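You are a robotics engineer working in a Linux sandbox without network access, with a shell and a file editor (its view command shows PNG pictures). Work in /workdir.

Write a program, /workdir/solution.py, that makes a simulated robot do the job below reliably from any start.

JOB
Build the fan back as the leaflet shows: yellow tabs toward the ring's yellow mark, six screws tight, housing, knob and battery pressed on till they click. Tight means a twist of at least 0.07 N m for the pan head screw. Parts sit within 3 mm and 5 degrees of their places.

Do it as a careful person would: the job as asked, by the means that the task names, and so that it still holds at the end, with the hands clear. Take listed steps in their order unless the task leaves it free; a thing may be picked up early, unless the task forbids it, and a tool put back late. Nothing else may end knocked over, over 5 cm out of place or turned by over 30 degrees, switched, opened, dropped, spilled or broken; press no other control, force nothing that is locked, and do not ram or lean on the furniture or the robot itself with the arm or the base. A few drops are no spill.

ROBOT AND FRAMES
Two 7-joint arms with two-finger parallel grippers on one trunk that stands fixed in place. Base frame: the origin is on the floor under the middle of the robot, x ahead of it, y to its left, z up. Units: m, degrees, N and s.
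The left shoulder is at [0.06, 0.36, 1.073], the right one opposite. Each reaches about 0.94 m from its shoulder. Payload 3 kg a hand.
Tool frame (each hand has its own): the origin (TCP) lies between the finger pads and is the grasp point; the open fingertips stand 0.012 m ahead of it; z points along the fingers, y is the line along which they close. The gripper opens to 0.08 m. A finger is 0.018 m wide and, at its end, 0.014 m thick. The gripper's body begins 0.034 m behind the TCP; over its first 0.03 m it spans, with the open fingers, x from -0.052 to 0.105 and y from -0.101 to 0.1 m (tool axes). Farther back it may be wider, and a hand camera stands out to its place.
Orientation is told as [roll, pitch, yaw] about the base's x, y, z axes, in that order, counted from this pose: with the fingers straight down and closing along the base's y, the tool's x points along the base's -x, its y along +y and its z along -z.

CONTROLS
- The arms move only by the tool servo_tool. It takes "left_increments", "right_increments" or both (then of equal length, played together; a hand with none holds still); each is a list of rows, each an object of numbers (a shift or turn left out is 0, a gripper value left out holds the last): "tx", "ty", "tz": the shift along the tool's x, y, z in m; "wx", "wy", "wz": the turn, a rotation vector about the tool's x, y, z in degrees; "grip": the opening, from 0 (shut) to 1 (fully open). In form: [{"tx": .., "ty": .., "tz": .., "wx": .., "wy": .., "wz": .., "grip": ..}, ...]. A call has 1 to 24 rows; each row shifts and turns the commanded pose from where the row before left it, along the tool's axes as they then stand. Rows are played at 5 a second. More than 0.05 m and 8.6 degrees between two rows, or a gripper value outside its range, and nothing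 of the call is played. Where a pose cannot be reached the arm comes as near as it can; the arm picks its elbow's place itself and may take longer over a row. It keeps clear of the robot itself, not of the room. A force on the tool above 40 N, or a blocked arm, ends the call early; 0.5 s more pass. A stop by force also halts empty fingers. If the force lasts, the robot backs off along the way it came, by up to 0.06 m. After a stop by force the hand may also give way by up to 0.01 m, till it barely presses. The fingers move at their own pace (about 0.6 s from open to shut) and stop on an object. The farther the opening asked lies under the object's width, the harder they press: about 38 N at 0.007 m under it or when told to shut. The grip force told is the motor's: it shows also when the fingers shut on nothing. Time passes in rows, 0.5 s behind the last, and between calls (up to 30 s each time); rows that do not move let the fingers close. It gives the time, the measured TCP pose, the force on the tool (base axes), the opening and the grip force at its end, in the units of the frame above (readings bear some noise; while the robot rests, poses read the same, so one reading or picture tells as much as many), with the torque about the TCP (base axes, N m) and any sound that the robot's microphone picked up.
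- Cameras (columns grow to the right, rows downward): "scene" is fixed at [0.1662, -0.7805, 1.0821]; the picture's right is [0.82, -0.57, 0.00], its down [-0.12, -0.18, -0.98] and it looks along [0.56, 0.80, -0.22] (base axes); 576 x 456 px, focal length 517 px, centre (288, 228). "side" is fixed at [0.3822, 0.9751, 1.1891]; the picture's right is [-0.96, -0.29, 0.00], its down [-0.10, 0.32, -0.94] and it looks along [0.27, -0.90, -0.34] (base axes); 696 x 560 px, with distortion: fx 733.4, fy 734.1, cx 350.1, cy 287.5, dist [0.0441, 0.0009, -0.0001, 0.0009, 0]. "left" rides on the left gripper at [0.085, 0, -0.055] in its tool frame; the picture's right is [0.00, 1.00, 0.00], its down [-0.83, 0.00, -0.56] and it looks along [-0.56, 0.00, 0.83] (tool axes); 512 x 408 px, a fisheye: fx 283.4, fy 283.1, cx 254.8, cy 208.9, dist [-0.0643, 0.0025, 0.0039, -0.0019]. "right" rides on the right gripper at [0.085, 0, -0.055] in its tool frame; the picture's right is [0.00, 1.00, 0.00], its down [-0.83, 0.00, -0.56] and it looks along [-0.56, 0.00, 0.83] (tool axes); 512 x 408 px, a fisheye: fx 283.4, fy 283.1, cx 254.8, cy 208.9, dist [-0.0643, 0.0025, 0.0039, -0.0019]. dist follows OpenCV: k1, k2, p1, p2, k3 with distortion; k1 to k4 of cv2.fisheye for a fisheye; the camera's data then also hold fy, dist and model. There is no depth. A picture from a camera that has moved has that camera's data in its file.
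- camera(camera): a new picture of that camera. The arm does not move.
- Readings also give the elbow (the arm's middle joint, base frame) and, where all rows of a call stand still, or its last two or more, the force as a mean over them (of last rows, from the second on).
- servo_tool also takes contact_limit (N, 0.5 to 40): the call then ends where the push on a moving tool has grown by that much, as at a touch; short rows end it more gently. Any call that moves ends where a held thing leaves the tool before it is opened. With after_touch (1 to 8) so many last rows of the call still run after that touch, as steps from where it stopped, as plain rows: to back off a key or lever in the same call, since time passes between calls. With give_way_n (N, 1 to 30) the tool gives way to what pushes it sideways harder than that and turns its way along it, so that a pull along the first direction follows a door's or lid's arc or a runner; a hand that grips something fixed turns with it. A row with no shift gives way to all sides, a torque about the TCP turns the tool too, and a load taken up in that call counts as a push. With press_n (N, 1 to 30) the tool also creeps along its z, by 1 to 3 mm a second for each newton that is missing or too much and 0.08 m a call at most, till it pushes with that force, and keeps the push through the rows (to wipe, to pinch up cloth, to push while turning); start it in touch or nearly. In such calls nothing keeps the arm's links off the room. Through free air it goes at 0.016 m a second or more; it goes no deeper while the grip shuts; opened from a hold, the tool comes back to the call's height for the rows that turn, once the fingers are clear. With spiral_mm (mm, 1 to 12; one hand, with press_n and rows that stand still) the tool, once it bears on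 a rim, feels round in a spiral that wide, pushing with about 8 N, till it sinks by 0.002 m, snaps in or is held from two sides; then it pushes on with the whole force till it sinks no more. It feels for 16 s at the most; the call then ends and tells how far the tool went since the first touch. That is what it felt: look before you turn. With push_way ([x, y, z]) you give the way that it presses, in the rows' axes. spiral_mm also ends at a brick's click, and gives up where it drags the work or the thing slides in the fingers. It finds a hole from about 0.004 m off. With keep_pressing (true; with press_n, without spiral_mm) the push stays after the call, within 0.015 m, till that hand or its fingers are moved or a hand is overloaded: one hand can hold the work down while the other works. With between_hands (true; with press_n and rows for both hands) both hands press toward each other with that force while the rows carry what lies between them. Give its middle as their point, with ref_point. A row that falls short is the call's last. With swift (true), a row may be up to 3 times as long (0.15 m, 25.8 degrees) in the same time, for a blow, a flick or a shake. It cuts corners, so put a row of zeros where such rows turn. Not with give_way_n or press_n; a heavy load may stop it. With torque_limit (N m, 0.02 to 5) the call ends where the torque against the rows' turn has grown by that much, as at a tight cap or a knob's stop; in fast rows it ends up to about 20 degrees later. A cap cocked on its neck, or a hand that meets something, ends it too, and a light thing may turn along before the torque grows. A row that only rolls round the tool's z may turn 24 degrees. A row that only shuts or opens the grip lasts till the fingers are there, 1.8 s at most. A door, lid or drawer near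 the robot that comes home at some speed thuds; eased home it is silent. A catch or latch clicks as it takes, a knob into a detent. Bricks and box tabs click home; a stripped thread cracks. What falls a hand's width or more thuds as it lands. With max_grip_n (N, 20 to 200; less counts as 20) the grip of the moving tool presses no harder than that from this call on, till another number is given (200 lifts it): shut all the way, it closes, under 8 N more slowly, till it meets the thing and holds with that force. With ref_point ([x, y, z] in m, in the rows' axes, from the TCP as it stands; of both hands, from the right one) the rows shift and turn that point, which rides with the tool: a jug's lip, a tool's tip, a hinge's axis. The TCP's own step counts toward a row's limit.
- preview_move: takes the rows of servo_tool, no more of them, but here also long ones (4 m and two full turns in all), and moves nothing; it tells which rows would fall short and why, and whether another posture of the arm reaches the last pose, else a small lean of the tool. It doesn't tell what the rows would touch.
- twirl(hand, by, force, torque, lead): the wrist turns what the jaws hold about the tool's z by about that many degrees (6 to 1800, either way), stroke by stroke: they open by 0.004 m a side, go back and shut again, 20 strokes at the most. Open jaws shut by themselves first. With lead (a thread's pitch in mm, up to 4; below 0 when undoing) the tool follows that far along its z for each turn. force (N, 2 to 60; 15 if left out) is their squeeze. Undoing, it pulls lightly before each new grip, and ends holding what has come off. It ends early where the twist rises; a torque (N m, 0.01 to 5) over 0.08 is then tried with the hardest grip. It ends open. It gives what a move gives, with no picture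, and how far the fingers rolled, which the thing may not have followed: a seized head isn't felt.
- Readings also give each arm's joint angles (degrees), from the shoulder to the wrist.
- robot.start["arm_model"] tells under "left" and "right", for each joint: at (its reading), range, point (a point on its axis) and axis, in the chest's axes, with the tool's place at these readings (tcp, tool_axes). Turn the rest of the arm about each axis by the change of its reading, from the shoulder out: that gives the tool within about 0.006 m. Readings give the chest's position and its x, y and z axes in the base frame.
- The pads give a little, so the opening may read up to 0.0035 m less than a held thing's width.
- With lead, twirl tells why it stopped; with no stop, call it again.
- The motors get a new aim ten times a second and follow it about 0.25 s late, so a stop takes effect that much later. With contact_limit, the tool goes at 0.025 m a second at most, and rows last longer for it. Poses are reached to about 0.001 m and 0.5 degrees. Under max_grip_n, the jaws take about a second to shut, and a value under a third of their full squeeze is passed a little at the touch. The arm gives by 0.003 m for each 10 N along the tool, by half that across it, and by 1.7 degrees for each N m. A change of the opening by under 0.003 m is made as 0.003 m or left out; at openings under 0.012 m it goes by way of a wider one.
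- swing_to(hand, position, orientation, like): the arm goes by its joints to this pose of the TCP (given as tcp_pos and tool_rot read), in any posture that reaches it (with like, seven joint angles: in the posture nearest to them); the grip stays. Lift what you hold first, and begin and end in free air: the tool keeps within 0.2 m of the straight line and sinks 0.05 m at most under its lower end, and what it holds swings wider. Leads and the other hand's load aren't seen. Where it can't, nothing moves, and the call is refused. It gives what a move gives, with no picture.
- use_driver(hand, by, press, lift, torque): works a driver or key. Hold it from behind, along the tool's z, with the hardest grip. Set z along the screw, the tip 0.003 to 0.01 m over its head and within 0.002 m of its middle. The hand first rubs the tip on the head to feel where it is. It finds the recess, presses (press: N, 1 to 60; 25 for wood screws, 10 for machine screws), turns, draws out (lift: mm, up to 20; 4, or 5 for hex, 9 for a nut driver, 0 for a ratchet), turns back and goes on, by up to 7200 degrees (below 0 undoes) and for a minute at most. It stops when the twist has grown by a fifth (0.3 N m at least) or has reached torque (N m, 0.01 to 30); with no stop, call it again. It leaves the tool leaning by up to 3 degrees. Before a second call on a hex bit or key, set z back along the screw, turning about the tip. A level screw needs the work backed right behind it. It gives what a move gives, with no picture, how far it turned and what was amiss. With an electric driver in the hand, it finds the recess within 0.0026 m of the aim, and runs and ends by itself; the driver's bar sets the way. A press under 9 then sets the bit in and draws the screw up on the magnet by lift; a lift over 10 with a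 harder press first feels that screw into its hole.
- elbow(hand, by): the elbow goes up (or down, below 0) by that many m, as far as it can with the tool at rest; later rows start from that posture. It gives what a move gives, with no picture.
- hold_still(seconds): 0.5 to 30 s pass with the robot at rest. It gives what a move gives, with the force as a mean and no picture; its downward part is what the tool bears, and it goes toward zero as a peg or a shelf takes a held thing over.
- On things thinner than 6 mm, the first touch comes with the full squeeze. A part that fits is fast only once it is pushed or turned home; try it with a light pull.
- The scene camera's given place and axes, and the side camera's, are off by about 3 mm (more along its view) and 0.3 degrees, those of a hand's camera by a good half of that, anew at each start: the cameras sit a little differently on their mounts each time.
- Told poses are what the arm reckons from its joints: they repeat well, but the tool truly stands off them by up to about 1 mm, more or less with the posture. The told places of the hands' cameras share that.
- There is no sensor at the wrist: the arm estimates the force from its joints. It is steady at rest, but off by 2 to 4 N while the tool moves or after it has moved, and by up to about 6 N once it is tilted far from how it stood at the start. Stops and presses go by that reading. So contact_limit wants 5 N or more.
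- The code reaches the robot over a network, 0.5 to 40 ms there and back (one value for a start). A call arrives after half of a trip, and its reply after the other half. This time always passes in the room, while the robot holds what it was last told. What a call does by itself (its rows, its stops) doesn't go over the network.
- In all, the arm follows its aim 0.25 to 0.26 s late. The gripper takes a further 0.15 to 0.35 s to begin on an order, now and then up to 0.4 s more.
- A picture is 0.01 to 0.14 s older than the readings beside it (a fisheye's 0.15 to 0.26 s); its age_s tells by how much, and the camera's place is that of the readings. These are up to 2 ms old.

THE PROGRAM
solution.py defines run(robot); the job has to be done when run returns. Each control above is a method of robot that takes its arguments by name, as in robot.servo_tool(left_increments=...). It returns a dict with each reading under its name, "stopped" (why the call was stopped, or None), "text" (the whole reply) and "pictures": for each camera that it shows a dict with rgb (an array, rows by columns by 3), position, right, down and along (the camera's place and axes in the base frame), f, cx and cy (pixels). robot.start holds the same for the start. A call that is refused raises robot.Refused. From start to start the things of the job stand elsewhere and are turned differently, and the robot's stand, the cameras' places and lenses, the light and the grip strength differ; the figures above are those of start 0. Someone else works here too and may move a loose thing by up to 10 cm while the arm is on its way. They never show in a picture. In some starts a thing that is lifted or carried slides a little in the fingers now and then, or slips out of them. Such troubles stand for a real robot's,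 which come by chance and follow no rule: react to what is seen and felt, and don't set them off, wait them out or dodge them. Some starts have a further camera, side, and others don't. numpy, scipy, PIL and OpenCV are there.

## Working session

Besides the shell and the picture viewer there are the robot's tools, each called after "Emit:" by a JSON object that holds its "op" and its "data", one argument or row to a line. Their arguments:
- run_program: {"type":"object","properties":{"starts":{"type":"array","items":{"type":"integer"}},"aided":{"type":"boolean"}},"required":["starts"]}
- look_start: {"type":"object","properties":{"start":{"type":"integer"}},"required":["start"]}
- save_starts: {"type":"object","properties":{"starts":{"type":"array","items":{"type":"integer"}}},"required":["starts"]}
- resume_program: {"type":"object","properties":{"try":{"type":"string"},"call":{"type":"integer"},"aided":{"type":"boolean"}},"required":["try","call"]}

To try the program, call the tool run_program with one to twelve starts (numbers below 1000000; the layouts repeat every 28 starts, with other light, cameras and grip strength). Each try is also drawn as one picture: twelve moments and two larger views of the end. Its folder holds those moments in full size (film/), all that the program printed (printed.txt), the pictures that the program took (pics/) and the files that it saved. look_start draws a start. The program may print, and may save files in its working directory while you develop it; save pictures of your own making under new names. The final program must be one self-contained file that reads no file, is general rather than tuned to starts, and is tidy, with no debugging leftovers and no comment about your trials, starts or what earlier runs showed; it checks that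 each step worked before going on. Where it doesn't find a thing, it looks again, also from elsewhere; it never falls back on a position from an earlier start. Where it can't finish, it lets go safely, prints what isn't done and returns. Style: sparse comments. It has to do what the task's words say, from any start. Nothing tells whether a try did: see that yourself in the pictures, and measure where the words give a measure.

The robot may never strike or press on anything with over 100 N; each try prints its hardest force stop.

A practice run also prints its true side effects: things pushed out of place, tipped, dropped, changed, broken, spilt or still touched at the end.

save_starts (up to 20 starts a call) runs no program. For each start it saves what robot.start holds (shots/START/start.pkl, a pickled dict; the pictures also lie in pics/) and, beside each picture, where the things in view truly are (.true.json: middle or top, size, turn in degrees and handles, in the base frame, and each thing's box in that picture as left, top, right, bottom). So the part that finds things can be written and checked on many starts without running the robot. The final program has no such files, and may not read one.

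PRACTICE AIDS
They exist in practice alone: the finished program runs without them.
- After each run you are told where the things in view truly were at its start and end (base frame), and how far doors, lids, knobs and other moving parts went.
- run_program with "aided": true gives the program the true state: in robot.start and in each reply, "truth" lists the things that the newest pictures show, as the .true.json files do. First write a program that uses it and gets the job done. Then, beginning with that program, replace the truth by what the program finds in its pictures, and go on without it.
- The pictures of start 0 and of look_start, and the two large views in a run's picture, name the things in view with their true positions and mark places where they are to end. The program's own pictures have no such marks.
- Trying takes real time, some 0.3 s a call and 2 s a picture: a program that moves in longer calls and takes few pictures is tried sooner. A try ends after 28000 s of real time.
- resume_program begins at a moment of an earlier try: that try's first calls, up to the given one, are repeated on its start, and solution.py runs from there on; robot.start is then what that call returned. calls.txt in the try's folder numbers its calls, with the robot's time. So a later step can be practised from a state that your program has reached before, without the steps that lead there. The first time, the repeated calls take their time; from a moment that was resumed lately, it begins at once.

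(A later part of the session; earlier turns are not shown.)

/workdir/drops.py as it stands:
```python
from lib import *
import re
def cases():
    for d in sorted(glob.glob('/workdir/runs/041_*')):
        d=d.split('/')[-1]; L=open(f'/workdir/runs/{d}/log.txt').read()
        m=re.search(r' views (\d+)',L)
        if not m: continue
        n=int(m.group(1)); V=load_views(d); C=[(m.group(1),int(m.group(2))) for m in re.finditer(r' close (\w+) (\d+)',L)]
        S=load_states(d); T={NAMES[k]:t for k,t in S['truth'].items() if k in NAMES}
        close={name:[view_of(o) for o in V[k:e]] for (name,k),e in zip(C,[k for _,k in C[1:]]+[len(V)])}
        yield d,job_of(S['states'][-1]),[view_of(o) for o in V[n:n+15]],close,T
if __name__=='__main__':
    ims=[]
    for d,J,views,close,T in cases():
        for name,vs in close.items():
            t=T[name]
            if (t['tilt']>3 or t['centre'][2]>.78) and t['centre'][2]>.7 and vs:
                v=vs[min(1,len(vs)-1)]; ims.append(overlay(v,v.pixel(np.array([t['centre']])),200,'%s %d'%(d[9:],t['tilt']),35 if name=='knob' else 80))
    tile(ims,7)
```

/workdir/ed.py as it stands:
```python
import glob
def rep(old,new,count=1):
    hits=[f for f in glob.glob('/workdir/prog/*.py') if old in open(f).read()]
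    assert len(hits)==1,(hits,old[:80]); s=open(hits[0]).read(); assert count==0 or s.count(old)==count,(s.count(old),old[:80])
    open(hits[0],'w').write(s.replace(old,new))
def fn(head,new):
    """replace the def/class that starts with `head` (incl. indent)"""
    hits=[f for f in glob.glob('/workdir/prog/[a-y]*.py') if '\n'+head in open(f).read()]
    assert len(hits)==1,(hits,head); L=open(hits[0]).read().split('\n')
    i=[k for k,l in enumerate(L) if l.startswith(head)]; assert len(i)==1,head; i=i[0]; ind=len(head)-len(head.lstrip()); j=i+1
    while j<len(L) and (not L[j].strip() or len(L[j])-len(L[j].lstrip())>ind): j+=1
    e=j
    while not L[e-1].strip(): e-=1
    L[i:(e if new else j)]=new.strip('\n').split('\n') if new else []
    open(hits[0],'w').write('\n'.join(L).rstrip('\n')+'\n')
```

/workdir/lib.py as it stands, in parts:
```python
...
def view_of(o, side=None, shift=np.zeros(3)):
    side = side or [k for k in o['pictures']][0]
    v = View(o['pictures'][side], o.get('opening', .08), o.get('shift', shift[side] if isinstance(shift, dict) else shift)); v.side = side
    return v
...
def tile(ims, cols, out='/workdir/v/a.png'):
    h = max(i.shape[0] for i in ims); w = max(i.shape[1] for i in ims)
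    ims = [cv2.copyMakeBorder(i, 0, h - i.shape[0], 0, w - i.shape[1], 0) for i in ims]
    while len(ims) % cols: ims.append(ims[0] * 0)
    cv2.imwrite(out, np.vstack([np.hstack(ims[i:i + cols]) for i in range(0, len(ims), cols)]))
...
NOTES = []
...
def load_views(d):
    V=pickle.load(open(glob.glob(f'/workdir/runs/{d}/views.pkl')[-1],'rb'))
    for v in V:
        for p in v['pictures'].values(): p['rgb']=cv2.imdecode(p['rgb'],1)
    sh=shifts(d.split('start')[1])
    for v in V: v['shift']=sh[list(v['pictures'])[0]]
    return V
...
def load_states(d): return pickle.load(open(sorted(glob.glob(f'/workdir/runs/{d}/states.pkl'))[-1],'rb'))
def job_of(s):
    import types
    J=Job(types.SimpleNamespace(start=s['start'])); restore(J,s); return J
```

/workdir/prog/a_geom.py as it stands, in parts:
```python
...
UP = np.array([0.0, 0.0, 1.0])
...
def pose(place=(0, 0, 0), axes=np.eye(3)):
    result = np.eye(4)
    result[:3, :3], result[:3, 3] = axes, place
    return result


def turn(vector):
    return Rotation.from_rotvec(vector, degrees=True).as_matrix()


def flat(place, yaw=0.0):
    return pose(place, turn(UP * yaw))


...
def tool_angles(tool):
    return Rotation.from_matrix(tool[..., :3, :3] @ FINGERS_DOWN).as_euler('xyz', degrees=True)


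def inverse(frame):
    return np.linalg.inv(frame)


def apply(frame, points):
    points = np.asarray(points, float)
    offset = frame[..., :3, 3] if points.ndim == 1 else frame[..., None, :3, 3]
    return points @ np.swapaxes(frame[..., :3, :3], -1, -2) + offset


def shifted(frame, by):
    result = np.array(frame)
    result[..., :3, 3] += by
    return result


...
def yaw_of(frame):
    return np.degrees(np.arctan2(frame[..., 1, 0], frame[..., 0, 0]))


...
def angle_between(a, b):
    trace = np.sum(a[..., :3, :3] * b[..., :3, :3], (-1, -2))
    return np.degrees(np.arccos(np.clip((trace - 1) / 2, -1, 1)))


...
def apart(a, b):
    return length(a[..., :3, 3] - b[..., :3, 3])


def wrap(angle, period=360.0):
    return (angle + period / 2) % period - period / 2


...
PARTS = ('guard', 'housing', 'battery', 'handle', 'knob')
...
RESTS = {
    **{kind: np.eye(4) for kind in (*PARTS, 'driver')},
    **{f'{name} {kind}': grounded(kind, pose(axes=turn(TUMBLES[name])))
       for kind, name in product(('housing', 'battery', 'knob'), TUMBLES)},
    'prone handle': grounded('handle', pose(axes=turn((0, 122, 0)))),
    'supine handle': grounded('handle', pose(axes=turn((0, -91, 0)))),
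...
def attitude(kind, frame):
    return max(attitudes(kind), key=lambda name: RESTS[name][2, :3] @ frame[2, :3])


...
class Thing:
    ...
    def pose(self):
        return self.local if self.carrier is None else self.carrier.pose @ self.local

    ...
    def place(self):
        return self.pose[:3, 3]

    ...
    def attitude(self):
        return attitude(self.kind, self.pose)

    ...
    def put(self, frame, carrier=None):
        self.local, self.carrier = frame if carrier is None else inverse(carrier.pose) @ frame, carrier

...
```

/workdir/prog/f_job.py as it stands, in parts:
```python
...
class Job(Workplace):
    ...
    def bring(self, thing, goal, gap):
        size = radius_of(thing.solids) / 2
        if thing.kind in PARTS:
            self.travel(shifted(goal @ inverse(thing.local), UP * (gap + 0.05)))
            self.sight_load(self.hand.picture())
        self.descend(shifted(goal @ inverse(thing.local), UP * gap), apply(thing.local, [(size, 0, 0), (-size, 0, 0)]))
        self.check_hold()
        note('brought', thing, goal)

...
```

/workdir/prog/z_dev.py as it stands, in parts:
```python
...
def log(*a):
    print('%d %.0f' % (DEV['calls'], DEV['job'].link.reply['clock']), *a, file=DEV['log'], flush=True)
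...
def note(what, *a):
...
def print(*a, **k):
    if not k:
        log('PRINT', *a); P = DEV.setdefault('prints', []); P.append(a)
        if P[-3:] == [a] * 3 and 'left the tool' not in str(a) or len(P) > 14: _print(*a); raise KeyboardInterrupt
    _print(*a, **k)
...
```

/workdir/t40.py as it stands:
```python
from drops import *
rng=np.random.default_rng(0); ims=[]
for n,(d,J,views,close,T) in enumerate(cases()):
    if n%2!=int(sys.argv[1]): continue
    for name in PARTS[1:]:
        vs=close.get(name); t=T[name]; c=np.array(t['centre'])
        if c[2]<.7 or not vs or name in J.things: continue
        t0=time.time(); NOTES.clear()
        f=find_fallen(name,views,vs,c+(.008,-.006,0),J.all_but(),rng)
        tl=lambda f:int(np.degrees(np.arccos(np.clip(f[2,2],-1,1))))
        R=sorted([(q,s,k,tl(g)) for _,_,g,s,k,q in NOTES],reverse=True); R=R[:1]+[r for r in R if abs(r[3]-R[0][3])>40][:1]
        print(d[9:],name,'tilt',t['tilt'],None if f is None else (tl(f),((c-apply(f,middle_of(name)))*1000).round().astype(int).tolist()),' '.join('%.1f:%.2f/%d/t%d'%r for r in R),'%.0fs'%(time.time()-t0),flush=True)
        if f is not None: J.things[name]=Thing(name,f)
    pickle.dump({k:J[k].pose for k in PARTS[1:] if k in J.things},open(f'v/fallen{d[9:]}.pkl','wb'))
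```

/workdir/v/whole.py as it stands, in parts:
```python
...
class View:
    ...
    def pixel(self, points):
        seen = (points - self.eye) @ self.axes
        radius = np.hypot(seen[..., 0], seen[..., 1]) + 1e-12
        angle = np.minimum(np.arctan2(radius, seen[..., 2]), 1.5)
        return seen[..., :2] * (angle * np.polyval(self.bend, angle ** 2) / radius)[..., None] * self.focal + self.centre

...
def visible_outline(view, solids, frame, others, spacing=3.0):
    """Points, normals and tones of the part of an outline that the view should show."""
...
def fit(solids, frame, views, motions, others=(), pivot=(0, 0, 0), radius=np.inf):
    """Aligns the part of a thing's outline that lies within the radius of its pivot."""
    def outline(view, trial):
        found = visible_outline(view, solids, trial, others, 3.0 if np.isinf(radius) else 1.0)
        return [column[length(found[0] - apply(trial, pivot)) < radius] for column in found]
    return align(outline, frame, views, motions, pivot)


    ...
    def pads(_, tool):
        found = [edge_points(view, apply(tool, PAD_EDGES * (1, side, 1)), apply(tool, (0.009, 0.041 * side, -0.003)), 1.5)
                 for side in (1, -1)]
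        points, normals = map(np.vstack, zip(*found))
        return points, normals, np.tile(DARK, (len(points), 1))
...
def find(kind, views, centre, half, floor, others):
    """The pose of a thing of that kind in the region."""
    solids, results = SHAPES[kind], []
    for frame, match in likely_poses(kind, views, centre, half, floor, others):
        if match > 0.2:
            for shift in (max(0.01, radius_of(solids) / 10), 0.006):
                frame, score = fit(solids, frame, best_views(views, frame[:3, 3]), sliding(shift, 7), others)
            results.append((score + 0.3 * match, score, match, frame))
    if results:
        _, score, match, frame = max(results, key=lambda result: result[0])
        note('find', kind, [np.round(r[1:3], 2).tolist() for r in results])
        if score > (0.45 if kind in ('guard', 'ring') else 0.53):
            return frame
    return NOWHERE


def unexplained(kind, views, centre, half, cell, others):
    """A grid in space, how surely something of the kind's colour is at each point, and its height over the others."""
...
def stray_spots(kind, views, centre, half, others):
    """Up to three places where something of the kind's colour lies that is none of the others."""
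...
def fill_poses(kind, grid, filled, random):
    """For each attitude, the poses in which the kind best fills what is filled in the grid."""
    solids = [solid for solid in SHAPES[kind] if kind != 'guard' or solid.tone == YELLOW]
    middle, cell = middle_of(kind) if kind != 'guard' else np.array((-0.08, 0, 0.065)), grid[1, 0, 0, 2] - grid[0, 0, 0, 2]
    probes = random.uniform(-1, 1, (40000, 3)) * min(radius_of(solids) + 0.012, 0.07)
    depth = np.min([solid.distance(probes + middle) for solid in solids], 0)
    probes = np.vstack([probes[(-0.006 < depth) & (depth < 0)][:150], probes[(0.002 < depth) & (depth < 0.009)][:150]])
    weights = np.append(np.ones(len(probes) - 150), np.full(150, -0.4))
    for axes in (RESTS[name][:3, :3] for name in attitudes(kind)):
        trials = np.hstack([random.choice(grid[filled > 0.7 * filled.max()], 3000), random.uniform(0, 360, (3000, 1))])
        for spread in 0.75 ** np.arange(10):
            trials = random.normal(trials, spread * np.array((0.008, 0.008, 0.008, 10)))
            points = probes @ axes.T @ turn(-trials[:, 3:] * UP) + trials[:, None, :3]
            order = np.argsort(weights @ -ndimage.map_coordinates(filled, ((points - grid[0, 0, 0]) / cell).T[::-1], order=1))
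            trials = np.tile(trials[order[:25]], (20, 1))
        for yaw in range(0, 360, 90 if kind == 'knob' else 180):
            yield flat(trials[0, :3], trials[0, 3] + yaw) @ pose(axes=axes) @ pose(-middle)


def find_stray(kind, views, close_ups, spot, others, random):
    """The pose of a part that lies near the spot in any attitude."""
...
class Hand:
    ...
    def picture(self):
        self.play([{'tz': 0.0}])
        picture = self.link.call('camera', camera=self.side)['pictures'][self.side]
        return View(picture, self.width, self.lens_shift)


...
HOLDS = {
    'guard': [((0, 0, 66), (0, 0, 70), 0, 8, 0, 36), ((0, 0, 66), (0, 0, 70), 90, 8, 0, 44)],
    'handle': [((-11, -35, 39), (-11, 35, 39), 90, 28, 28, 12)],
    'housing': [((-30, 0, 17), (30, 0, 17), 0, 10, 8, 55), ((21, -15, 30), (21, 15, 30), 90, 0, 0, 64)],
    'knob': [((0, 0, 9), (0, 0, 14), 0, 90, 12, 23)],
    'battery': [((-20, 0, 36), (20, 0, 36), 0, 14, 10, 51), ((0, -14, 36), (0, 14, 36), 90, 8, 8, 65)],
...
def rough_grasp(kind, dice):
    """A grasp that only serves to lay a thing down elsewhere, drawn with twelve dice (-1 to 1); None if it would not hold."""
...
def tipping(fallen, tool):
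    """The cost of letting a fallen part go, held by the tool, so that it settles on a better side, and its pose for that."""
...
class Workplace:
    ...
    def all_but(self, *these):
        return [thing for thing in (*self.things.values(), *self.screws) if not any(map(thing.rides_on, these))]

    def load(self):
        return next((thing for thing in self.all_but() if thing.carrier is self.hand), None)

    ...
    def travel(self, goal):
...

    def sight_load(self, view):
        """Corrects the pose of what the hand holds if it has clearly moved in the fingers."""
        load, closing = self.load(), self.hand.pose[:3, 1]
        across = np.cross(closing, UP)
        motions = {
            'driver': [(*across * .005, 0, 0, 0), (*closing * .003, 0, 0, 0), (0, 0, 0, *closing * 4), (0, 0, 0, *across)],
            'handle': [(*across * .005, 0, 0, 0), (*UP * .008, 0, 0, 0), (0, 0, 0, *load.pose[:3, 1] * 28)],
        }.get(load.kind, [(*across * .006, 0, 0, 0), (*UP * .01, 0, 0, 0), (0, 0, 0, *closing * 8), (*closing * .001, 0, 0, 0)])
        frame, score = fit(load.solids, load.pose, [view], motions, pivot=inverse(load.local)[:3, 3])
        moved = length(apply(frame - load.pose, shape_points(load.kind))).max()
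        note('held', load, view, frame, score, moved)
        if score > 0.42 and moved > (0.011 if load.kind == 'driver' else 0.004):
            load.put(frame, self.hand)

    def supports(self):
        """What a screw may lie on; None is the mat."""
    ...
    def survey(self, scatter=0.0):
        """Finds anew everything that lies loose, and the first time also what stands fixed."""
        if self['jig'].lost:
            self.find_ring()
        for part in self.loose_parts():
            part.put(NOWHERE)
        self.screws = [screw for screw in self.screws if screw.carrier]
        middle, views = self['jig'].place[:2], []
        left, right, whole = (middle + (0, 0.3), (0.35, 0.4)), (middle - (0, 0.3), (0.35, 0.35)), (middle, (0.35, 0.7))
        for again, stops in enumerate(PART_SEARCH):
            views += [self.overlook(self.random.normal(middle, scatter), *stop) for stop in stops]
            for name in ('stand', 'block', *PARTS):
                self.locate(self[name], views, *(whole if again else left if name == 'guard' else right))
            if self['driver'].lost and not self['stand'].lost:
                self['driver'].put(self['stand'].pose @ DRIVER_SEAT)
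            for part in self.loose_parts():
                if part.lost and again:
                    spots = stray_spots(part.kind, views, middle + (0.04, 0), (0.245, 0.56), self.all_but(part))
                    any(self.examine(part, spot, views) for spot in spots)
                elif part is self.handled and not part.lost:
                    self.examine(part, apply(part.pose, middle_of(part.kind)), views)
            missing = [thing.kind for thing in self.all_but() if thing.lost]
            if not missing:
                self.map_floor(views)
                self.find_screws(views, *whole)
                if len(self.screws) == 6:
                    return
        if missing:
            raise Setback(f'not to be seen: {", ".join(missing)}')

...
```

```bash
cd /workdir && for s in 2 13 19 17; do echo == $s; ./lg 042_start$s | grep -v "see screw\|swung\|slow sw\|STEP\|route via" | cut -c1-150 | awk '!(/sunk|felt/ && n++%4)' | head -48; done
```

```text
== 2
34 see ring v7 .81 [-.3 -.4 0] -.1 err [-.1 .7 0] yaw -.1 
34 see jig v7 .89 [-.2 .1 0] -.1 
76 see guard v16 .58 [.2 .4 0] -.1 err [.3 -.3 0] yaw .1 [.89 .74 .67]
86 gripped w 43.8 z -.7 err [.9 .6 .7] yaw -.6 
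94 drop guard False .62
97 PRINT drop: test drop
184 examined guard v32 [9000 9000 0] err [-8395 -8753 780] yaw 121 tilt 15 []
184 PRINT drop: not to be seen: guard
273 examined guard v50 [9000 9000 0] err [-8395 -8753 780] yaw 121 tilt 15 []
273 PRINT drop: not to be seen: guard
361 examined guard v68 [9000 9000 0] err [-8395 -8753 780] yaw 121 tilt 15 []
361 PRINT drop: not to be seen: guard
361 END cpu 79
== 13
35 see ring v7 .80 [-.6 .2 0] 0 err [-.1 -.1 0] 
35 see jig v7 .89 [0 0 0] 0 
79 see guard v16 .59 [.4 .2 0] 0 err [-.4 -.7 0] yaw -.3 [.87 .69 .69]
86 gripped w 44.5 z -.9 err [-.7 0 .9] yaw -2.6 
90 drop guard False .3
93 PRINT drop: test drop
182 examined guard v32 [785.5 345.1 771.3] tilt 10 err [.1 -.2 -.8] yaw .1 tilt 10 [(1.15 'gua' .64)]
186 see ring v35 .80 [-.2 -.6 0] .2 err [.1 -.5 0] yaw -.1 [.9 .74 .75]
186 plan guard [785.5 345.1 771.3] left 0 direct [-8 -4 -30]
190 see guard v36 .59 [.3 -.6 0] .2 err [-.1 .5 -.8] tilt 10 
200 gripped w 35.8 z 0 err [.4 -.8 -.8] tilt 10
205 held guard v37 .51 moved 4.3 [.9 2.8 -.7] 1.2 err [-1.1 -2.2 -.9] yaw -.1 tilt 1
210 brought [.2 .3 12.2] F [0 -1 -4] w 35.8 err [-1.1 -2.9 -.2] yaw -.1 tilt 1 [0 -1 -90]
211 sunk [-.1 1 3.8] F [0 -1 -3] w 35.8 err [-1 -2.4 -.8] yaw -.3 tilt 1 
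220 see guard v38 .58 [-1.9 1.8 0] -.2 err [.1 -.3 0] yaw .1 
230 see handle v39 .63 [.6 .4 0] -.2 err [-2.2 -.3 0] yaw .2 
239 gripped w 12.1 z -.3 err [-2.7 .2 .5] yaw -.9 tilt 1
242 held handle v40 .73 moved 4.1 [-.3 -.1 4] .2 err [-2.2 .1 -3] yaw -.9 tilt 1
244 drop handle True .28
245 ! heard: thud
247 PRINT drop: test drop
305 examined handle v49 [9000 9000 0] err [-8074 -9090 750] yaw -107 tilt 102 []
305 plan handle [637.8 -518.2 750] right 3.5 direct [0 -32 0]
309 see handle v52 .50 [-1.5 -.8 0] -1.2 err [289.7 429 0] yaw -16.1 tilt 102 [.77 .73 .69]
316 gripped w 0 z -.2 err [290.3 429.4 .2] yaw -15.9 tilt 102
316 PRINT mount: the grasp on the handle failed
373 examined handle v61 [9000 9000 0] err [-8074 -9090 750] yaw -107 tilt 102 []
373 plan handle [641.4 -518.3 750] right 4.7 direct [0 32 -180]
377 see handle v64 .33 [1 -4.8 0] -.4 err [283.6 433.2 0] yaw -16.7 tilt 102 [.74 .7 .63]
377 PRINT mount: the handle is not where it should be
466 refused
467 ! right hand out of reach approached as far as the arm can: row 2 (row 2: the arm is stretched; short by .015 m and 1 degrees)
467 PRINT mount: the right arm fell short
469 ! right hand out of reach approached as far as the arm can: row 2 (row 2: the arm is stretched; short by .01 m and 0 degrees)
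561 refused
562 ! right hand out of reach approached as far as the arm can: row 2 (row 2: the arm is stretched; short by .015 m and 1 degrees)
562 PRINT mount: the right arm fell short
564 ! right hand out of reach approached as far as the arm can: row 2 (row 2: the arm is stretched; short by .01 m and 0 degrees)
654 refused
655 ! right hand out of reach approached as far as the arm can: row 2 (row 2: the arm is stretched; short by .016 m and 1 degrees)
655 PRINT mount: the right arm fell short
655 END cpu 129
== 19
36 see ring v7 .72 [-.6 -1.3 0] -.2 err [.9 0 0] 
36 see jig v7 .88 [-.3 .1 0] -.1 
78 see guard v16 .62 [.8 -.1 0] 0 err [0 .4 0] yaw -.1 [.9 .79 .61]
88 gripped w 35.8 z 1.1 err [.6 .5 -1.1] yaw -.6 
92 drop guard False .53
95 PRINT drop: test drop
183 examined guard v32 [695.2 240.2 778] tilt 13 err [1.2 .3 0] yaw .4 tilt 14 [(1.16 'gua' .64)]
187 see ring v35 .67 [1.6 -.6 0] 0 err [.4 -.3 0] yaw -.1 [.86 .75 .84]
187 plan guard [695.2 240.2 778] left 0 direct [0 -13 -86]
193 see guard v36 .63 [-.5 .8 0] 0 err [1.7 -.5 0] yaw .4 tilt 14 
200 gripped w 43.8 z 0 err [.9 -.9 0] yaw .3 tilt 14
208 held guard v37 .42 moved 12.8 [-.8 0 5.8] 3.3 err [4.2 -.2 -5.8] yaw -.3 
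213 brought [-.1 -.1 12.2] F [2 -1 -6] w 43.8 err [1.6 0 -.2] yaw -.2 tilt 1 [0 0 0]
214 sunk [.6 -.5 .4] F [1 1 -3] w 43.8 err [.8 0 -.4] yaw -.1 
220 see guard v38 .67 [.3 -.2 0] 0 err [1.1 -.1 0] yaw -.1 
228 see handle v39 .65 [1.4 -.6 0] .1 err [.2 .1 0] yaw .1 
235 gripped w 12.2 z -.1 err [-.2 -.3 .1] yaw -.1 tilt 1
238 held handle v40 .73 moved 6.2 [-.6 .4 6] .4 err [.5 -.6 -5.8] yaw -.1 tilt 1
241 drop handle True .32
244 PRINT drop: test drop
301 examined handle v49 [9000 9000 0] err [-8183 -9056 737] yaw 111 tilt 140 []
376 examined handle v63 [9000 9000 0] err [-8183 -9056 737] yaw 111 tilt 140 []
385 PRINT drop: a screw is not to be seen
487 examined prone handle v83 [811.1 -41.5 779.2] tilt 140 err [.7 -.5 -1.7] yaw -.2 tilt 140 [(1.07 'pro' .66) (0.79 'pro' .58) (0.49 'sup' .53)]
494 PRINT 
494 END cpu 118
== 17
36 see ring v7 .80 [-1 -.6 0] .1 err [.4 .4 0] yaw -.2 
36 see jig v7 .88 [-.1 0 0] -.1 
77 see guard v16 .57 [-.2 .4 0] -.1 err [1 -.5 0] yaw -.6 [.7 .69 .41]
83 gripped w 43.8 z -.8 err [.2 -.4 .8] yaw -.1 
84 ! stopped in row 5 (left hand): the held thing left the tool
84 PRINT drop: stopped in row 5 (left hand): the held thing left the tool
138 examined guard v25 [523.4 420.3 750] err [-.4 -.3 0] yaw -.5 tilt 0 [(0.96 'gua' .57) (0.64 'gua' .57)]
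141 see guard v28 .57 [1.1 .1 0] 0 err [-1.5 -.4 0] yaw -.5 [.66 .66 .35]
148 gripped w 43.8 z .5 err [-.4 1.2 -.5] yaw -.6 
151 ! stopped (left hand): the held thing left the tool
151 PRINT drop: stopped (left hand): the held thing left the tool
205 examined guard v37 [9000 9000 0] err [-8466 -8608 750] yaw -9 tilt 0 []
209 see ring v40 .81 [.2 .1 0] -.1 err [.1 .3 0] yaw -.1 [.9 .84 .76]
209 plan guard [533.6 392.9 750] left 0 direct [0 0 82]
213 see guard v41 .58 [.3 -.4 0] -.1 err [.1 -.6 0] yaw -.5 
219 gripped w 43.8 z .1 err [.3 -.6 -.1] yaw -.6 
225 held guard v42 .45 moved 15.1 [-1.7 .3 5.9] 4.2 err [4.4 0 -6.3] 
228 brought [0 0 12.2] F [0 -1 -2] w 43.8 err [4.3 -.7 -6.2] yaw -.1 tilt 3 [0 4 0]
229 sunk [-.3 -.1 10.6] F [1 -1 -3] w 43.8 err [4.5 -.6 -6.6] tilt 2 
234 felt [-8.5 1.7 6.4] F [2 -2 -2] w 43.8 err [5.6 -.4 -6.4] yaw .2 
239 sunk [-8.2 1.5 5.4] F [2 -2 -4] w 43.8 err [5.7 -.5 -5.4] yaw .4 
245 sunk [-.3 -.3 9.2] F [0 -2 -2] w 43.8 err [5 -.5 -4.2] 
250 felt [-9.3 2.3 6.5] F [3 -3 -3] w 43.8 err [5.6 -.3 -5.5] yaw -.5 
255 ! stopped in row 1 (left hand): the force on the tool passed its limit at 40 N 
255 sunk [-5.1 .3 5.4] F [-1 -1 -2] w 43.8 err [5.5 0 -5.3] yaw -.1 
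256 PRINT mount: the guard does not go into its place
315 examined guard v51 [539.9 343.9 750] err [.1 .1 0] tilt 0 [(1.01 'gua' .57) (0.69 'gua' .57)]
319 see ring v54 .79 [2 -.3 0] .2 err [.1 .6 0] yaw -.3 [.61 .62 .15]
319 plan guard [539.9 343.9 750] left 0 direct [0 0 90]
323 see guard v55 .56 [1.1 -.1 0] -.1 err [-1.1 .2 0] yaw .1 
330 gripped w 43.8 z -.1 err [.2 .3 .1] yaw .2 
336 held guard v56 .47 moved 14.6 [-1.4 -.2 5.9] 4 err [4.1 .1 -6.2] yaw -.4 
345 brought [-1.5 -.6 11.8] F [-12 -2 6] w 43.8 err [4.7 .2 -5.8] yaw -.3 tilt 2 [0 4 0]
350 sunk [.2 .6 10.2] F [-1 -1 -3] w 43.8 err [5.9 -.1 -5.2] yaw .3 
355 ! stopped in row 5 (left hand): the force on the tool passed its limit at 40 N 
355 felt [-2.7 .2 4.5] F [2 -3 -2] w 44 err [4.8 .3 -4.5] yaw .2 
356 ! stopped in row 2 (left hand): the force on the tool passed its limit at 40 N 
359 ! stopped in row 5 (left hand): the force on the tool passed its limit at 40 N 
360 sunk [-3.6 .5 4.6] F [0 0 -3] w 43.8 err [4.3 .1 -4.5] yaw -.5 
363 ! stopped in row 5 (left hand): the force on the tool passed its limit at 40 N 
364 ! stopped in row 3 (left hand): the force on the tool passed its limit at 40 N 
366 sunk [-.1 0 8.2] F [0 -3 -4] w 43.8 err [3.6 .6 -5.2] yaw .1 
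367 ! stopped in row 5 (left hand): the force on the tool passed its limit at 40 N 
371 ! stopped in row 5 (left hand): the force on the tool passed its limit at 40 N 
371 felt [2.3 .8 9.2] F [0 -2 -4] w 43.8 err [3.5 -.2 -4.2] yaw -.3 
373 PRINT mount: the guard does not go into its place
431 examined guard v65 [539.2 343.7 750] err [-.2 .3 0] yaw -.2 tilt 0 [(1.03 'gua' .58) (0.65 'gua' .57)]
435 see ring v68 .80 [.1 -.2 0] -.2 err [.1 .8 0] yaw -.1 [.71 .61 .51]
```

```bash
cd /workdir && export OMP_NUM_THREADS=1 OPENBLAS_NUM_THREADS=1 && cat > t45.py <<'E'
from lib import *
ims=[]
for d,n in (('13',37),('19',37),('17',42),('19',40)):
    d='042_start'+d; S=load_states(d); V=load_views(d); e=[e for e in S['events'] if e['what']=='held' and e['view']==n][0]
    J=job_of(e); t=J.load(); v=view_of(V[n]); im=np.uint8(255*(v.rgb[...,::-1]/255)**.7).copy()
    for p in v.pixel(visible_outline(v,t.solids,t.pose,[])[0]): cv2.circle(im,np.int32(p*16),10,(0,0,255),-1,16,4)
    ims.append(im)
tile(ims,2)
E
python t45.py
```

```text
(no output)
```

View /workdir/v/a.png

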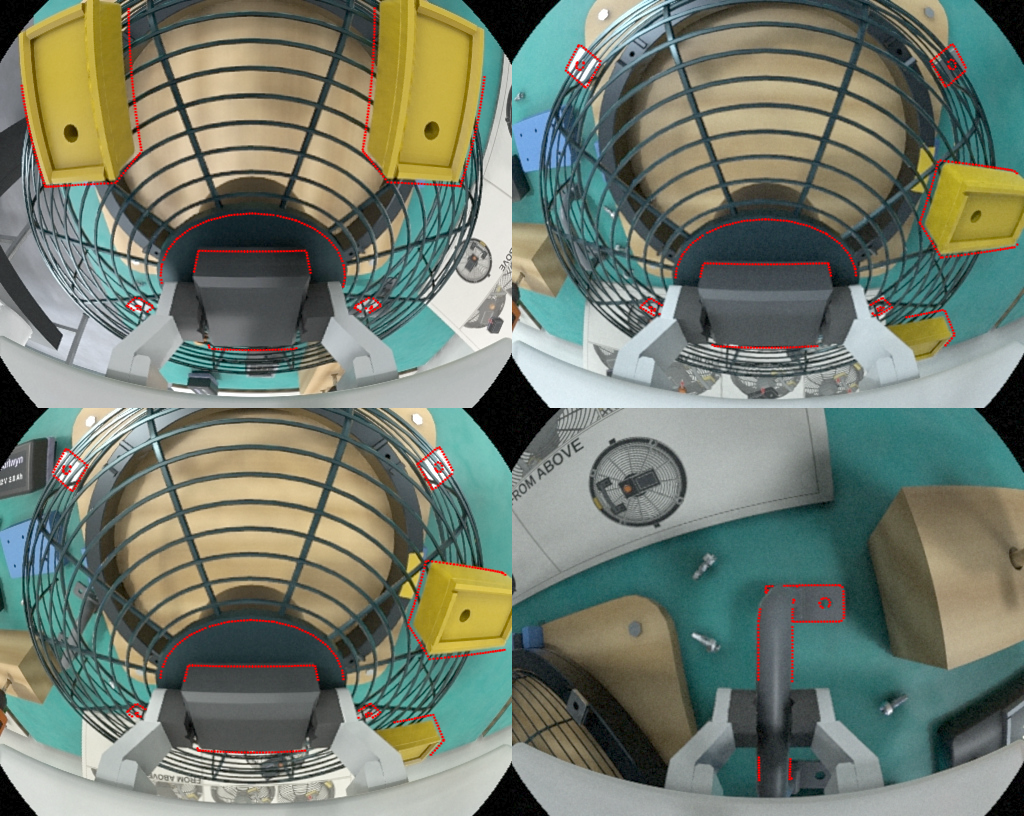

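```bash
cd /workdir && export OMP_NUM_THREADS=1 OPENBLAS_NUM_THREADS=1 && python - <<'E'
from ed import *
rep('''        if thing.kind in PARTS:
            self.travel(shifted(goal @ inverse(thing.local), UP * (gap + 0.05)))
            self.sight_load(self.hand.picture())
''','')
fn('    def sight_load(','''
    def sight_load(self, view):
        """Corrects the pose of the driver or the handle if it has clearly swung between the pads."""
        load = self.load()
        x, y = load.pose[:3, :2].T
        if load.kind == 'driver':
            motions = [(*x * .005, 0, 0, 0), (*y * .003, 0, 0, 0), (0, 0, 0, *y * 4), (0, 0, 0, *x)]
        else:
            motions = [(0, 0, 0, *y * 28), (*y * .004, 0, 0, 0), (*UP * .001, 0, 0, 0)]
        frame, score = fit(load.solids, load.pose, [view], motions, pivot=inverse(load.local)[:3, 3])
        swung = apart(frame, load.pose) > 0.011 if load.kind == 'driver' else angle_between(frame, load.pose) > 5
        note('held', load, view, frame, score, swung)
        if score > 0.42 and swung:
            load.put(frame, self.hand)
''')
E
cat pv.py; python pv.py 042_start13 49,50,52 3 .8; cp v/a.png v/b.png; python pv.py 042_start19 49,50,51 3 .8; cp v/a.png v/c.png;  python pv.py 042_start2 32,33,34 3 .8; python -c "
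import cv2,numpy as np
cv2.imwrite('v/a.png',np.vstack([cv2.imread(f'v/{k}.png') for k in 'bca']))"; grep "find handle" runs/042_start1[39]/log.txt | cut -c1-150;  ./lg 042_start17 432 | grep -v "see screw\|swung\|slow sw\|STEP\|route via" | cut -c1-150 | tail -12
```

```text
# pv.py RUN view,view,... [cols] [scale]: whole pictures
from lib import *
V=load_views(sys.argv[1]); ims=[]
s=float(sys.argv[4]) if len(sys.argv)>4 else 1
for k in map(int,sys.argv[2].split(',')):
    v=view_of(V[k]); im=(255*(v.rgb[:,:,::-1]/255)**.75).astype(np.uint8).copy()
    im=cv2.resize(im,None,fx=s,fy=s,interpolation=cv2.INTER_AREA)
    cv2.putText(im,str(k),(3,14),0,.5,(255,0,255),1); ims.append(im)
tile(ims,int(sys.argv[3]) if len(sys.argv)>3 else 2)
runs/042_start13/log.txt:69 80   find handle [[0.68, 0.65], [0.53, 0.42], [0.5, 0.3], [0.46, 0.28]]
runs/042_start13/log.txt:133 180   find handle [[0.69, 0.65], [0.54, 0.42], [0.38, 0.31], [0.5, 0.3]]
runs/042_start13/log.txt:290 404   find handle [[0.39, 0.3], [0.56, 0.25], [0.54, 0.24], [0.56, 0.24]]
runs/042_start13/log.txt:359 505   find handle [[0.38, 0.31], [0.56, 0.25], [0.55, 0.25], [0.55, 0.25]]
runs/042_start13/log.txt:419 591   find handle [[0.44, 0.27], [0.38, 0.25], [0.37, 0.22], [0.43, 0.21]]
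runs/042_start13/log.txt:453 638   find handle [[0.32, 0.37], [0.39, 0.31], [0.43, 0.3], [0.37, 0.3]]
runs/042_start13/log.txt:512 715   find handle [[0.36, 0.3], [0.38, 0.24], [0.32, 0.24], [0.33, 0.24]]
runs/042_start13/log.txt:548 762   find handle [[0.33, 0.35], [0.34, 0.34], [0.32, 0.26], [0.38, 0.25]]
runs/042_start13/log.txt:605 838   find handle [[0.38, 0.26], [0.42, 0.26], [0.41, 0.26], [0.42, 0.26]]
runs/042_start13/log.txt:641 887   find handle [[0.43, 0.36], [0.38, 0.36], [0.32, 0.36], [0.37, 0.36]]
runs/042_start19/log.txt:70 80   find handle [[0.72, 0.69], [0.58, 0.43], [0.51, 0.32], [0.55, 0.28]]
runs/042_start19/log.txt:134 178   find handle [[0.72, 0.68], [0.58, 0.42], [0.4, 0.33], [0.51, 0.31]]
runs/042_start19/log.txt:287 387   find handle [[0.41, 0.34], [0.54, 0.23], [0.46, 0.23], [0.36, 0.22]]
runs/042_start19/log.txt:428 589   find handle [[0.41, 0.35], [0.34, 0.24], [0.48, 0.23], [0.43, 0.23]]
runs/042_start19/log.txt:465 640   find handle [[0.35, 0.31], [0.35, 0.29], [0.33, 0.26], [0.47, 0.22]]
499 PRINT drop: test drop
553 examined handle v82 [9000 9000 0] err [-8350 -9155 732] yaw 114 tilt 125 []
553 plan handle [440.3 -567.5 750] right 0 direct [0 0 0]
557 see handle v85 .38 [-5.8 -1.6 0] -.2 err [215.5 414.1 -18] yaw -155.8 tilt 125 [.67 .62 .47]
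557 PRINT mount: the handle is not where it should be
612 examined handle v94 [9000 9000 0] err [-8350 -9155 732] yaw 114 tilt 125 []
612 plan handle [471.4 -567.8 750] right 0 direct [0 0 -1]
616 see handle v97 .39 [-1.1 -1 0] .7 err [179.7 413.8 -18] yaw -156.2 tilt 125 [.67 .64 .44]
616 PRINT mount: the handle is not where it should be
711 examined prone handle v113 [641.1 -136.9 766.6] tilt 122 err [.8 -.3 .6] yaw -.6 tilt 125 [(1.28 'pro' .65) (1.27 'pro' .68) (0.38 'sup' .51)]
711 PRINT 
711 END cpu 167
```

View /workdir/v/a.png

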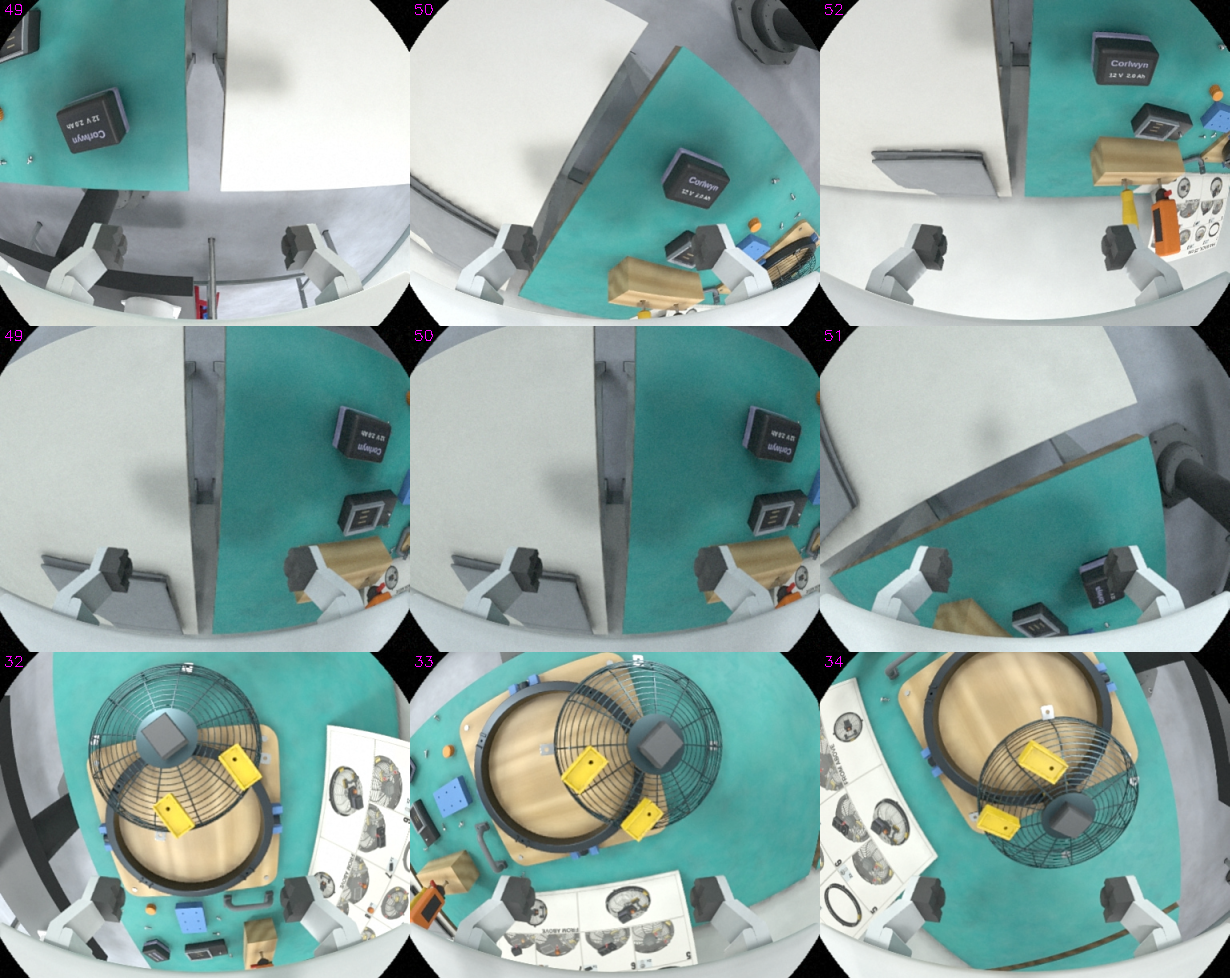

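```bash
cd /workdir && export OMP_NUM_THREADS=1 OPENBLAS_NUM_THREADS=1 && python - <<'E'
import re,glob,collections,ast
M=collections.defaultdict(list)
for f in glob.glob('runs/0[34]*/log.txt'):
    if '042_' in f: continue
    for m in re.finditer(r'find ([a-z ]+) (\[.*\])',open(f).read()):
        s,k=max(ast.literal_eval(m.group(2)),key=lambda r:r[0]+.3*r[1])
        if s>.45: M[m.group(1)].append((k,s))
for k,v in M.items(): print(k,len(v),sorted(v)[:7])
E
cat > t46.py <<'E'
from lib import *
rng=np.random.default_rng(0)
for d,n in (('2',32),('2',50),('13',32),('19',32),('17',37),('17',25)):
    d='042_start'+d; S=load_states(d); V=load_views(d); J=job_of(S['states'][0]); g=J['guard']
    views=[view_of(o) for o in V[n-(15 if n in(32,50) else 8):n]]; close=[view_of(o) for o in V[n:n+3]]
    T=[t for t in V[n]['truth'] if 'guard' in t['name']][0]; t0=time.time(); NOTES.clear()
    spot=next(stray_spots('guard',views,J['jig'].place[:2]+(.04,0),(.245,.56),J.all_but(g)))
    f=find_stray('guard',views,close,spot,J.all_but(g),rng)
    print(d,T['tilt'],((T['centre']-apply(f,(0,0,.037)))*1000).round(1),round(wrap(T['yaw']-yaw_of(f)),1),[round(a[3],2) for a in NOTES],round(time.time()-t0))
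E
python - <<'E'
from ed import *
rep('''        for yaw in range(0, 360, 90 if kind == 'knob' else 180):
            yield flat(trials[0, :3], trials[0, 3] + yaw) @ pose(axes=axes) @ pose(-middle)
''','''        leans = (0, -11, 11) if kind == 'guard' else (0,)
        for yaw, *lean in product(range(0, 360, 90 if kind == 'knob' else 180), leans, leans, [0]):
            yield flat(trials[0, :3], trials[0, 3] + yaw) @ pose(axes=turn(lean) @ axes) @ pose(-middle)
''')
E
python t46.py
```

```text
ring 60 [(0.44, 0.64), (0.45, 0.63), (0.45, 0.68), (0.46, 0.65), (0.46, 0.69), (0.47, 0.68), (0.48, 0.66)]
full stand 60 [(0.28, 0.74), (0.3, 0.68), (0.32, 0.74), (0.34, 0.72), (0.35, 0.69), (0.35, 0.73), (0.36, 0.69)]
block 60 [(0.61, 0.71), (0.63, 0.69), (0.64, 0.65), (0.64, 0.71), (0.65, 0.7), (0.66, 0.7), (0.66, 0.72)]
guard 121 [(0.41, 0.6), (0.41, 0.6), (0.41, 0.61), (0.41, 0.61), (0.41, 0.62), (0.42, 0.59), (0.42, 0.59)]
housing 216 [(0.48, 0.63), (0.48, 0.63), (0.49, 0.63), (0.49, 0.63), (0.52, 0.65), (0.52, 0.66), (0.52, 0.66)]
battery 221 [(0.49, 0.77), (0.49, 0.78), (0.49, 0.78), (0.49, 0.78), (0.5, 0.78), (0.5, 0.78), (0.5, 0.78)]
handle 180 [(0.23, 0.59), (0.24, 0.59), (0.24, 0.6), (0.25, 0.59), (0.25, 0.59), (0.36, 0.68), (0.36, 0.74)]
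knob 220 [(0.56, 0.86), (0.56, 0.87), (0.57, 0.86), (0.57, 0.86), (0.58, 0.87), (0.6, 0.87), (0.6, 0.87)]
042_start2 15 [-8395. -8753.   780.] 121.0 [] 30
042_start2 15 [ 0.6  0.2 -0.4] 0.3 [np.float64(0.49), np.float64(0.59), np.float64(0.59), np.float64(0.59), np.float64(0.49), np.float64(0.59)] 31
042_start13 10 [ 0.3 -0.  -1.2] 0.1 [np.float64(0.64), np.float64(0.49), np.float64(0.63), np.float64(0.64), np.float64(0.49), np.float64(0.64), np.float64(0.64), np.float64(0.59), np.float64(0.57)] 31
042_start19 14 [ 0.9  0.1 -0.6] 0.2 [np.float64(0.64), np.float64(0.65), np.float64(0.58), np.float64(0.53), np.float64(0.58), np.float64(0.64), np.float64(0.49)] 31
042_start17 0 [ 0.4 -0.5  0. ] -0.5 [np.float64(0.57), np.float64(0.57), np.float64(0.56), np.float64(0.57), np.float64(0.57)] 30
042_start17 0 [-8477. -8580.   750.] 12.0 [] 27
```

```bash
cd /workdir && export OMP_NUM_THREADS=1 OPENBLAS_NUM_THREADS=1 && cat > t47.py <<'E'
from lib import *
rng=np.random.default_rng(0); ims=[]
for d,n in (('2',32),('17',25),('13',32)):
    d='042_start'+d; S=load_states(d); V=load_views(d); J=job_of(S['states'][0]); g=J['guard']
    views=[view_of(o) for o in V[n-(15 if n in(32,50) else 8):n]]; close=[view_of(o) for o in V[n:n+3]]
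    T=[t for t in V[n]['truth'] if 'guard' in t['name']][0]
    spot=next(stray_spots('guard',views,J['jig'].place[:2]+(.04,0),(.245,.56),J.all_but(g)))
    grid,F,_=unexplained('guard',views+close*2,spot,(.168,.168),.002,J.all_but(g)); ims.append(cv2.cvtColor(np.uint8(np.vstack([F.max(0),F.max(1)[::-1]])*255),8))
    for _ in range(4):
        f=next(fill_poses('guard',grid,F,rng)); print(d,((T['centre']-apply(f,(0,0,.037)))*1000).round(),round(wrap(T['yaw']-yaw_of(f),180)))
tile(ims,3)
E
python t47.py
```

```text
042_start2 [ -9. 173. -24.] -4
042_start2 [-78. 129. -18.] 2
042_start2 [-81. 129. -16.] 1
042_start2 [  0. -10. -14.] 2
042_start17 [ 1. -1.  2.] 0
042_start17 [ 25. -94.  -0.] -4
042_start17 [ 1. -0.  3.] 0
042_start17 [ 1. -3.  2.] -2
042_start13 [-48. -88.  13.] -3
042_start13 [-1. -1.  4.] 1
042_start13 [139. -82.   3.] -2
042_start13 [ 1. -2. 11.] 2
```

View /workdir/v/a.png

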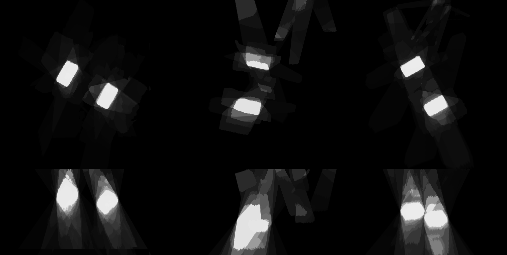

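```bash
cd /workdir && export OMP_NUM_THREADS=1 OPENBLAS_NUM_THREADS=1 && python - <<'E'
from ed import *
rep('''        trials = np.hstack([random.choice(grid[filled > 0.7 * filled.max()], 3000), random.uniform(0, 360, (3000, 1))])
''','''        yaws = random.uniform(0, 360, (3000, 1))
        offsets = random.choice(probes[:-150], (3000, 1)) @ axes.T @ turn(-yaws * UP)
        trials = np.hstack([random.choice(grid[filled > 0.7 * filled.max()], 3000) - offsets[:, 0], yaws])
''')
rep("        if match > 0.2:\n","        if match > (0.3 if kind in PARTS else 0.2):\n")
rep("(middle - (0, 0.3), (0.35, 0.35)), (middle, (0.35, 0.7))","(middle - (0, 0.3), (0.35, 0.35)), (middle, (0.35, 0.65))")
E
sed -i 's/find_fallen/find_stray/; s/None if f is None else/None if f is NOWHERE else/; s/if f is not None: J/if f is not NOWHERE: J/' t40.py
(python t40.py 0 > v/o0.txt 2>&1; python t46.py >> v/o0.txt) & python t40.py 1 > v/o1.txt 2>&1; wait; cat v/o0.txt v/o1.txt | sed 's/np.float64//g' | cut -c1-110
cat > t48.py <<'E'
from lib import *
rng=np.random.default_rng(0)
for k in HOLDS:
    t=time.time(); G=[g for d in rng.uniform(-1,1,(3000,12)) if (g:=rough_grasp(k,d))]; G.sort(key=lambda g:g.cost); s=''
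    if G and k not in PARTS and 'screw' not in k:
        c,f=tipping(k,G[0].after); kind=k.split()[-1]; a=attitude(kind,f); s='%s lean %.0f pick %.0f place %.0f'%(a,np.degrees(np.arccos(min(1,RESTS[a][2,:3]@f[2,:3]))),tool_angles(RESTS[k]@G[0].before)[1],tool_angles(f@G[0].after)[1])
    print(k,len(G),[round(float(g.cost),1) for g in G[:3]],s,'%.0fs'%(time.time()-t))
E
python t48.py
```

```text
1 housing tilt 0 (0, [0, 1, 1]) 1.7:0.66/1064/t0 0.5:0.52/691/t179 17s
1 handle tilt 0 (0, [2, 2, 0]) 1.3:0.67/356/t0 6s
13 housing tilt 179 (180, [0, -2, -1]) 1.8:0.71/677/t179 18s
13 battery tilt 0 (0, [0, 1, 0]) 1.4:0.70/345/t0 1.1:0.62/593/t179 12s
17 housing tilt 0 (0, [0, 0, 0]) 1.6:0.66/1004/t0 0.8:0.56/691/t180 18s
17 handle tilt 91 (91, [2, -1, -1]) 1.1:0.62/497/t91 8s
17 knob tilt 180 (180, [0, 0, 0]) 55.9:0.84/142/t180 48.0:0.87/113/t0 12s
19 housing tilt 5 (5, [0, 0, 0]) 1.4:0.67/896/t5 0.3:0.49/606/t180 18s
19 battery tilt 0 (0, [1, -1, 1]) 1.1:0.64/342/t0 0.8:0.57/609/t180 12s
19 handle tilt 91 (91, [1, -2, -1]) 1.1:0.61/523/t91 8s
19 knob tilt 180 (180, [0, 0, 0]) 59.2:0.87/141/t180 50.7:0.90/114/t0 12s
5 housing tilt 0 (0, [1, 0, 0]) 1.9:0.69/1017/t0 17s
5 battery tilt 90 (89, [0, 1, 1]) 1.6:0.71/426/t89 0.3:0.50/620/t179 11s
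5 handle tilt 109 (122, [1, -9, 14]) 0.3:0.50/486/t122 8s
5 knob tilt 90 (89, [0, 1, 0]) 47.3:0.84/122/t89 30.1:0.71/114/t0 11s
042_start2 15 [ 0.8  0.5 -0.3] 0.3 [(0.6), (0.6), (0.6), (0.49), (0.6)] 33
042_start2 15 [ 0.6  0.3 -0.7] 0.3 [(0.5), (0.59), (0.53), (0.59), (0.59), (0.49), (0.59)] 32
042_start13 10 [ 0.2 -0.1 -1.1] -0.1 [(0.64), (0.49), (0.64), (0.5), (0.64), (0.64), (0.63), (0.63)] 32
042_start19 14 [ 1.1  0.2 -0.4] 0.2 [(0.64), (0.65), (0.64), (0.59), (0.57), (0.58), (0.64), (0.49)] 31
042_start17 0 [ 0.3 -0.5  0. ] -0.6 [(0.57), (0.57), (0.57), (0.57), (0.57), (0.56)] 31
042_start17 0 [-0.3 -0.4  0. ] -0.6 [(0.57), (0.57), (0.57), (0.57), (0.58), (0.56), (0.57)] 31
11 housing tilt 0 (0, [1, 0, 2]) 1.9:0.69/1028/t0 0.6:0.53/681/t179 17s
11 handle tilt 91 (91, [-2, 3, -1]) 0.8:0.57/523/t91 8s
11 knob tilt 180 (179, [-1, 2, 0]) 50.8:0.83/135/t180 45.9:0.87/109/t0 11s
15 housing tilt 19 (18, [1, 1, 1]) 1.6:0.70/987/t18 0.4:0.54/704/t165 17s
15 battery tilt 0 (0, [0, 0, 0]) 1.5:0.70/371/t0 1.1:0.60/628/t180 12s
15 handle tilt 81 (91, [0, 1, -4]) 0.9:0.59/524/t91 8s
15 knob tilt 0 (0, [1, 1, 0]) 52.1:0.90/117/t0 40.2:0.72/147/t180 12s
18 housing tilt 0 (0, [-1, 1, 0]) 1.8:0.68/887/t0 0.9:0.58/619/t179 18s
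18 handle tilt 91 (91, [0, 2, -1]) 0.9:0.59/505/t91 8s
18 knob tilt 90 (89, [1, -1, 0]) 45.0:0.80/129/t89 32.3:0.81/102/t10 12s
3 housing tilt 12 None  17s
3 knob tilt 161 None  11s
guard 3000 [0.0, 0.0, 0.0]  0s
handle 2785 [0.3, 0.6, 0.6]  0s
housing 1056 [0.2, 0.2, 0.2]  0s
knob 2198 [0.1, 0.1, 0.1]  0s
battery 2969 [0.1, 0.1, 0.1]  0s
lying screw 916 [0.2, 0.2, 0.4]  0s
inverted screw 744 [0.3, 0.4, 0.4]  0s
prone handle 0 []  0s
supine handle 1 [324.2] supine handle lean 27 pick -5 place -32 0s
inverted housing 2100 [0.1, 0.1, 0.1] supine housing lean 0 pick -44 place 46 1s
left housing 1275 [5.0, 5.1, 5.1] supine housing lean 0 pick 44 place -46 1s
right housing 1268 [5.0, 5.1, 5.1] supine housing lean 1 pick -45 place 46 1s
prone housing 493 [0.2, 0.2, 0.3] housing lean 5 pick -39 place 46 0s
supine housing 1272 [0.2, 0.2, 0.5] housing lean 1 pick -45 place 44 1s
inverted knob 1919 [0.4, 0.4, 0.5] prone knob lean 7 pick -45 place 38 1s
left knob 2778 [0.3, 0.3, 0.4] knob lean 6 pick -38 place 46 1s
right knob 2797 [0.1, 0.1, 0.3] knob lean 0 pick -46 place 44 1s
prone knob 2857 [0.2, 0.2, 0.2] knob lean 5 pick -39 place 46 1s
supine knob 2799 [0.2, 0.3, 0.3] knob lean 4 pick -40 place 46 1s
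inverted battery 2599 [0.0, 0.0, 0.1] prone battery lean 1 pick -45 place 44 1s
left battery 2245 [0.1, 0.1, 0.1] battery lean 3 pick -41 place 46 1s
right battery 2240 [0.1, 0.1, 0.1] battery lean 0 pick -44 place 46 1s
prone battery 1612 [0.1, 0.1, 0.1] battery lean 0 pick -44 place 46 1s
supine battery 1609 [0.1, 0.1, 0.2] battery lean 0 pick -44 place 46 1s
```

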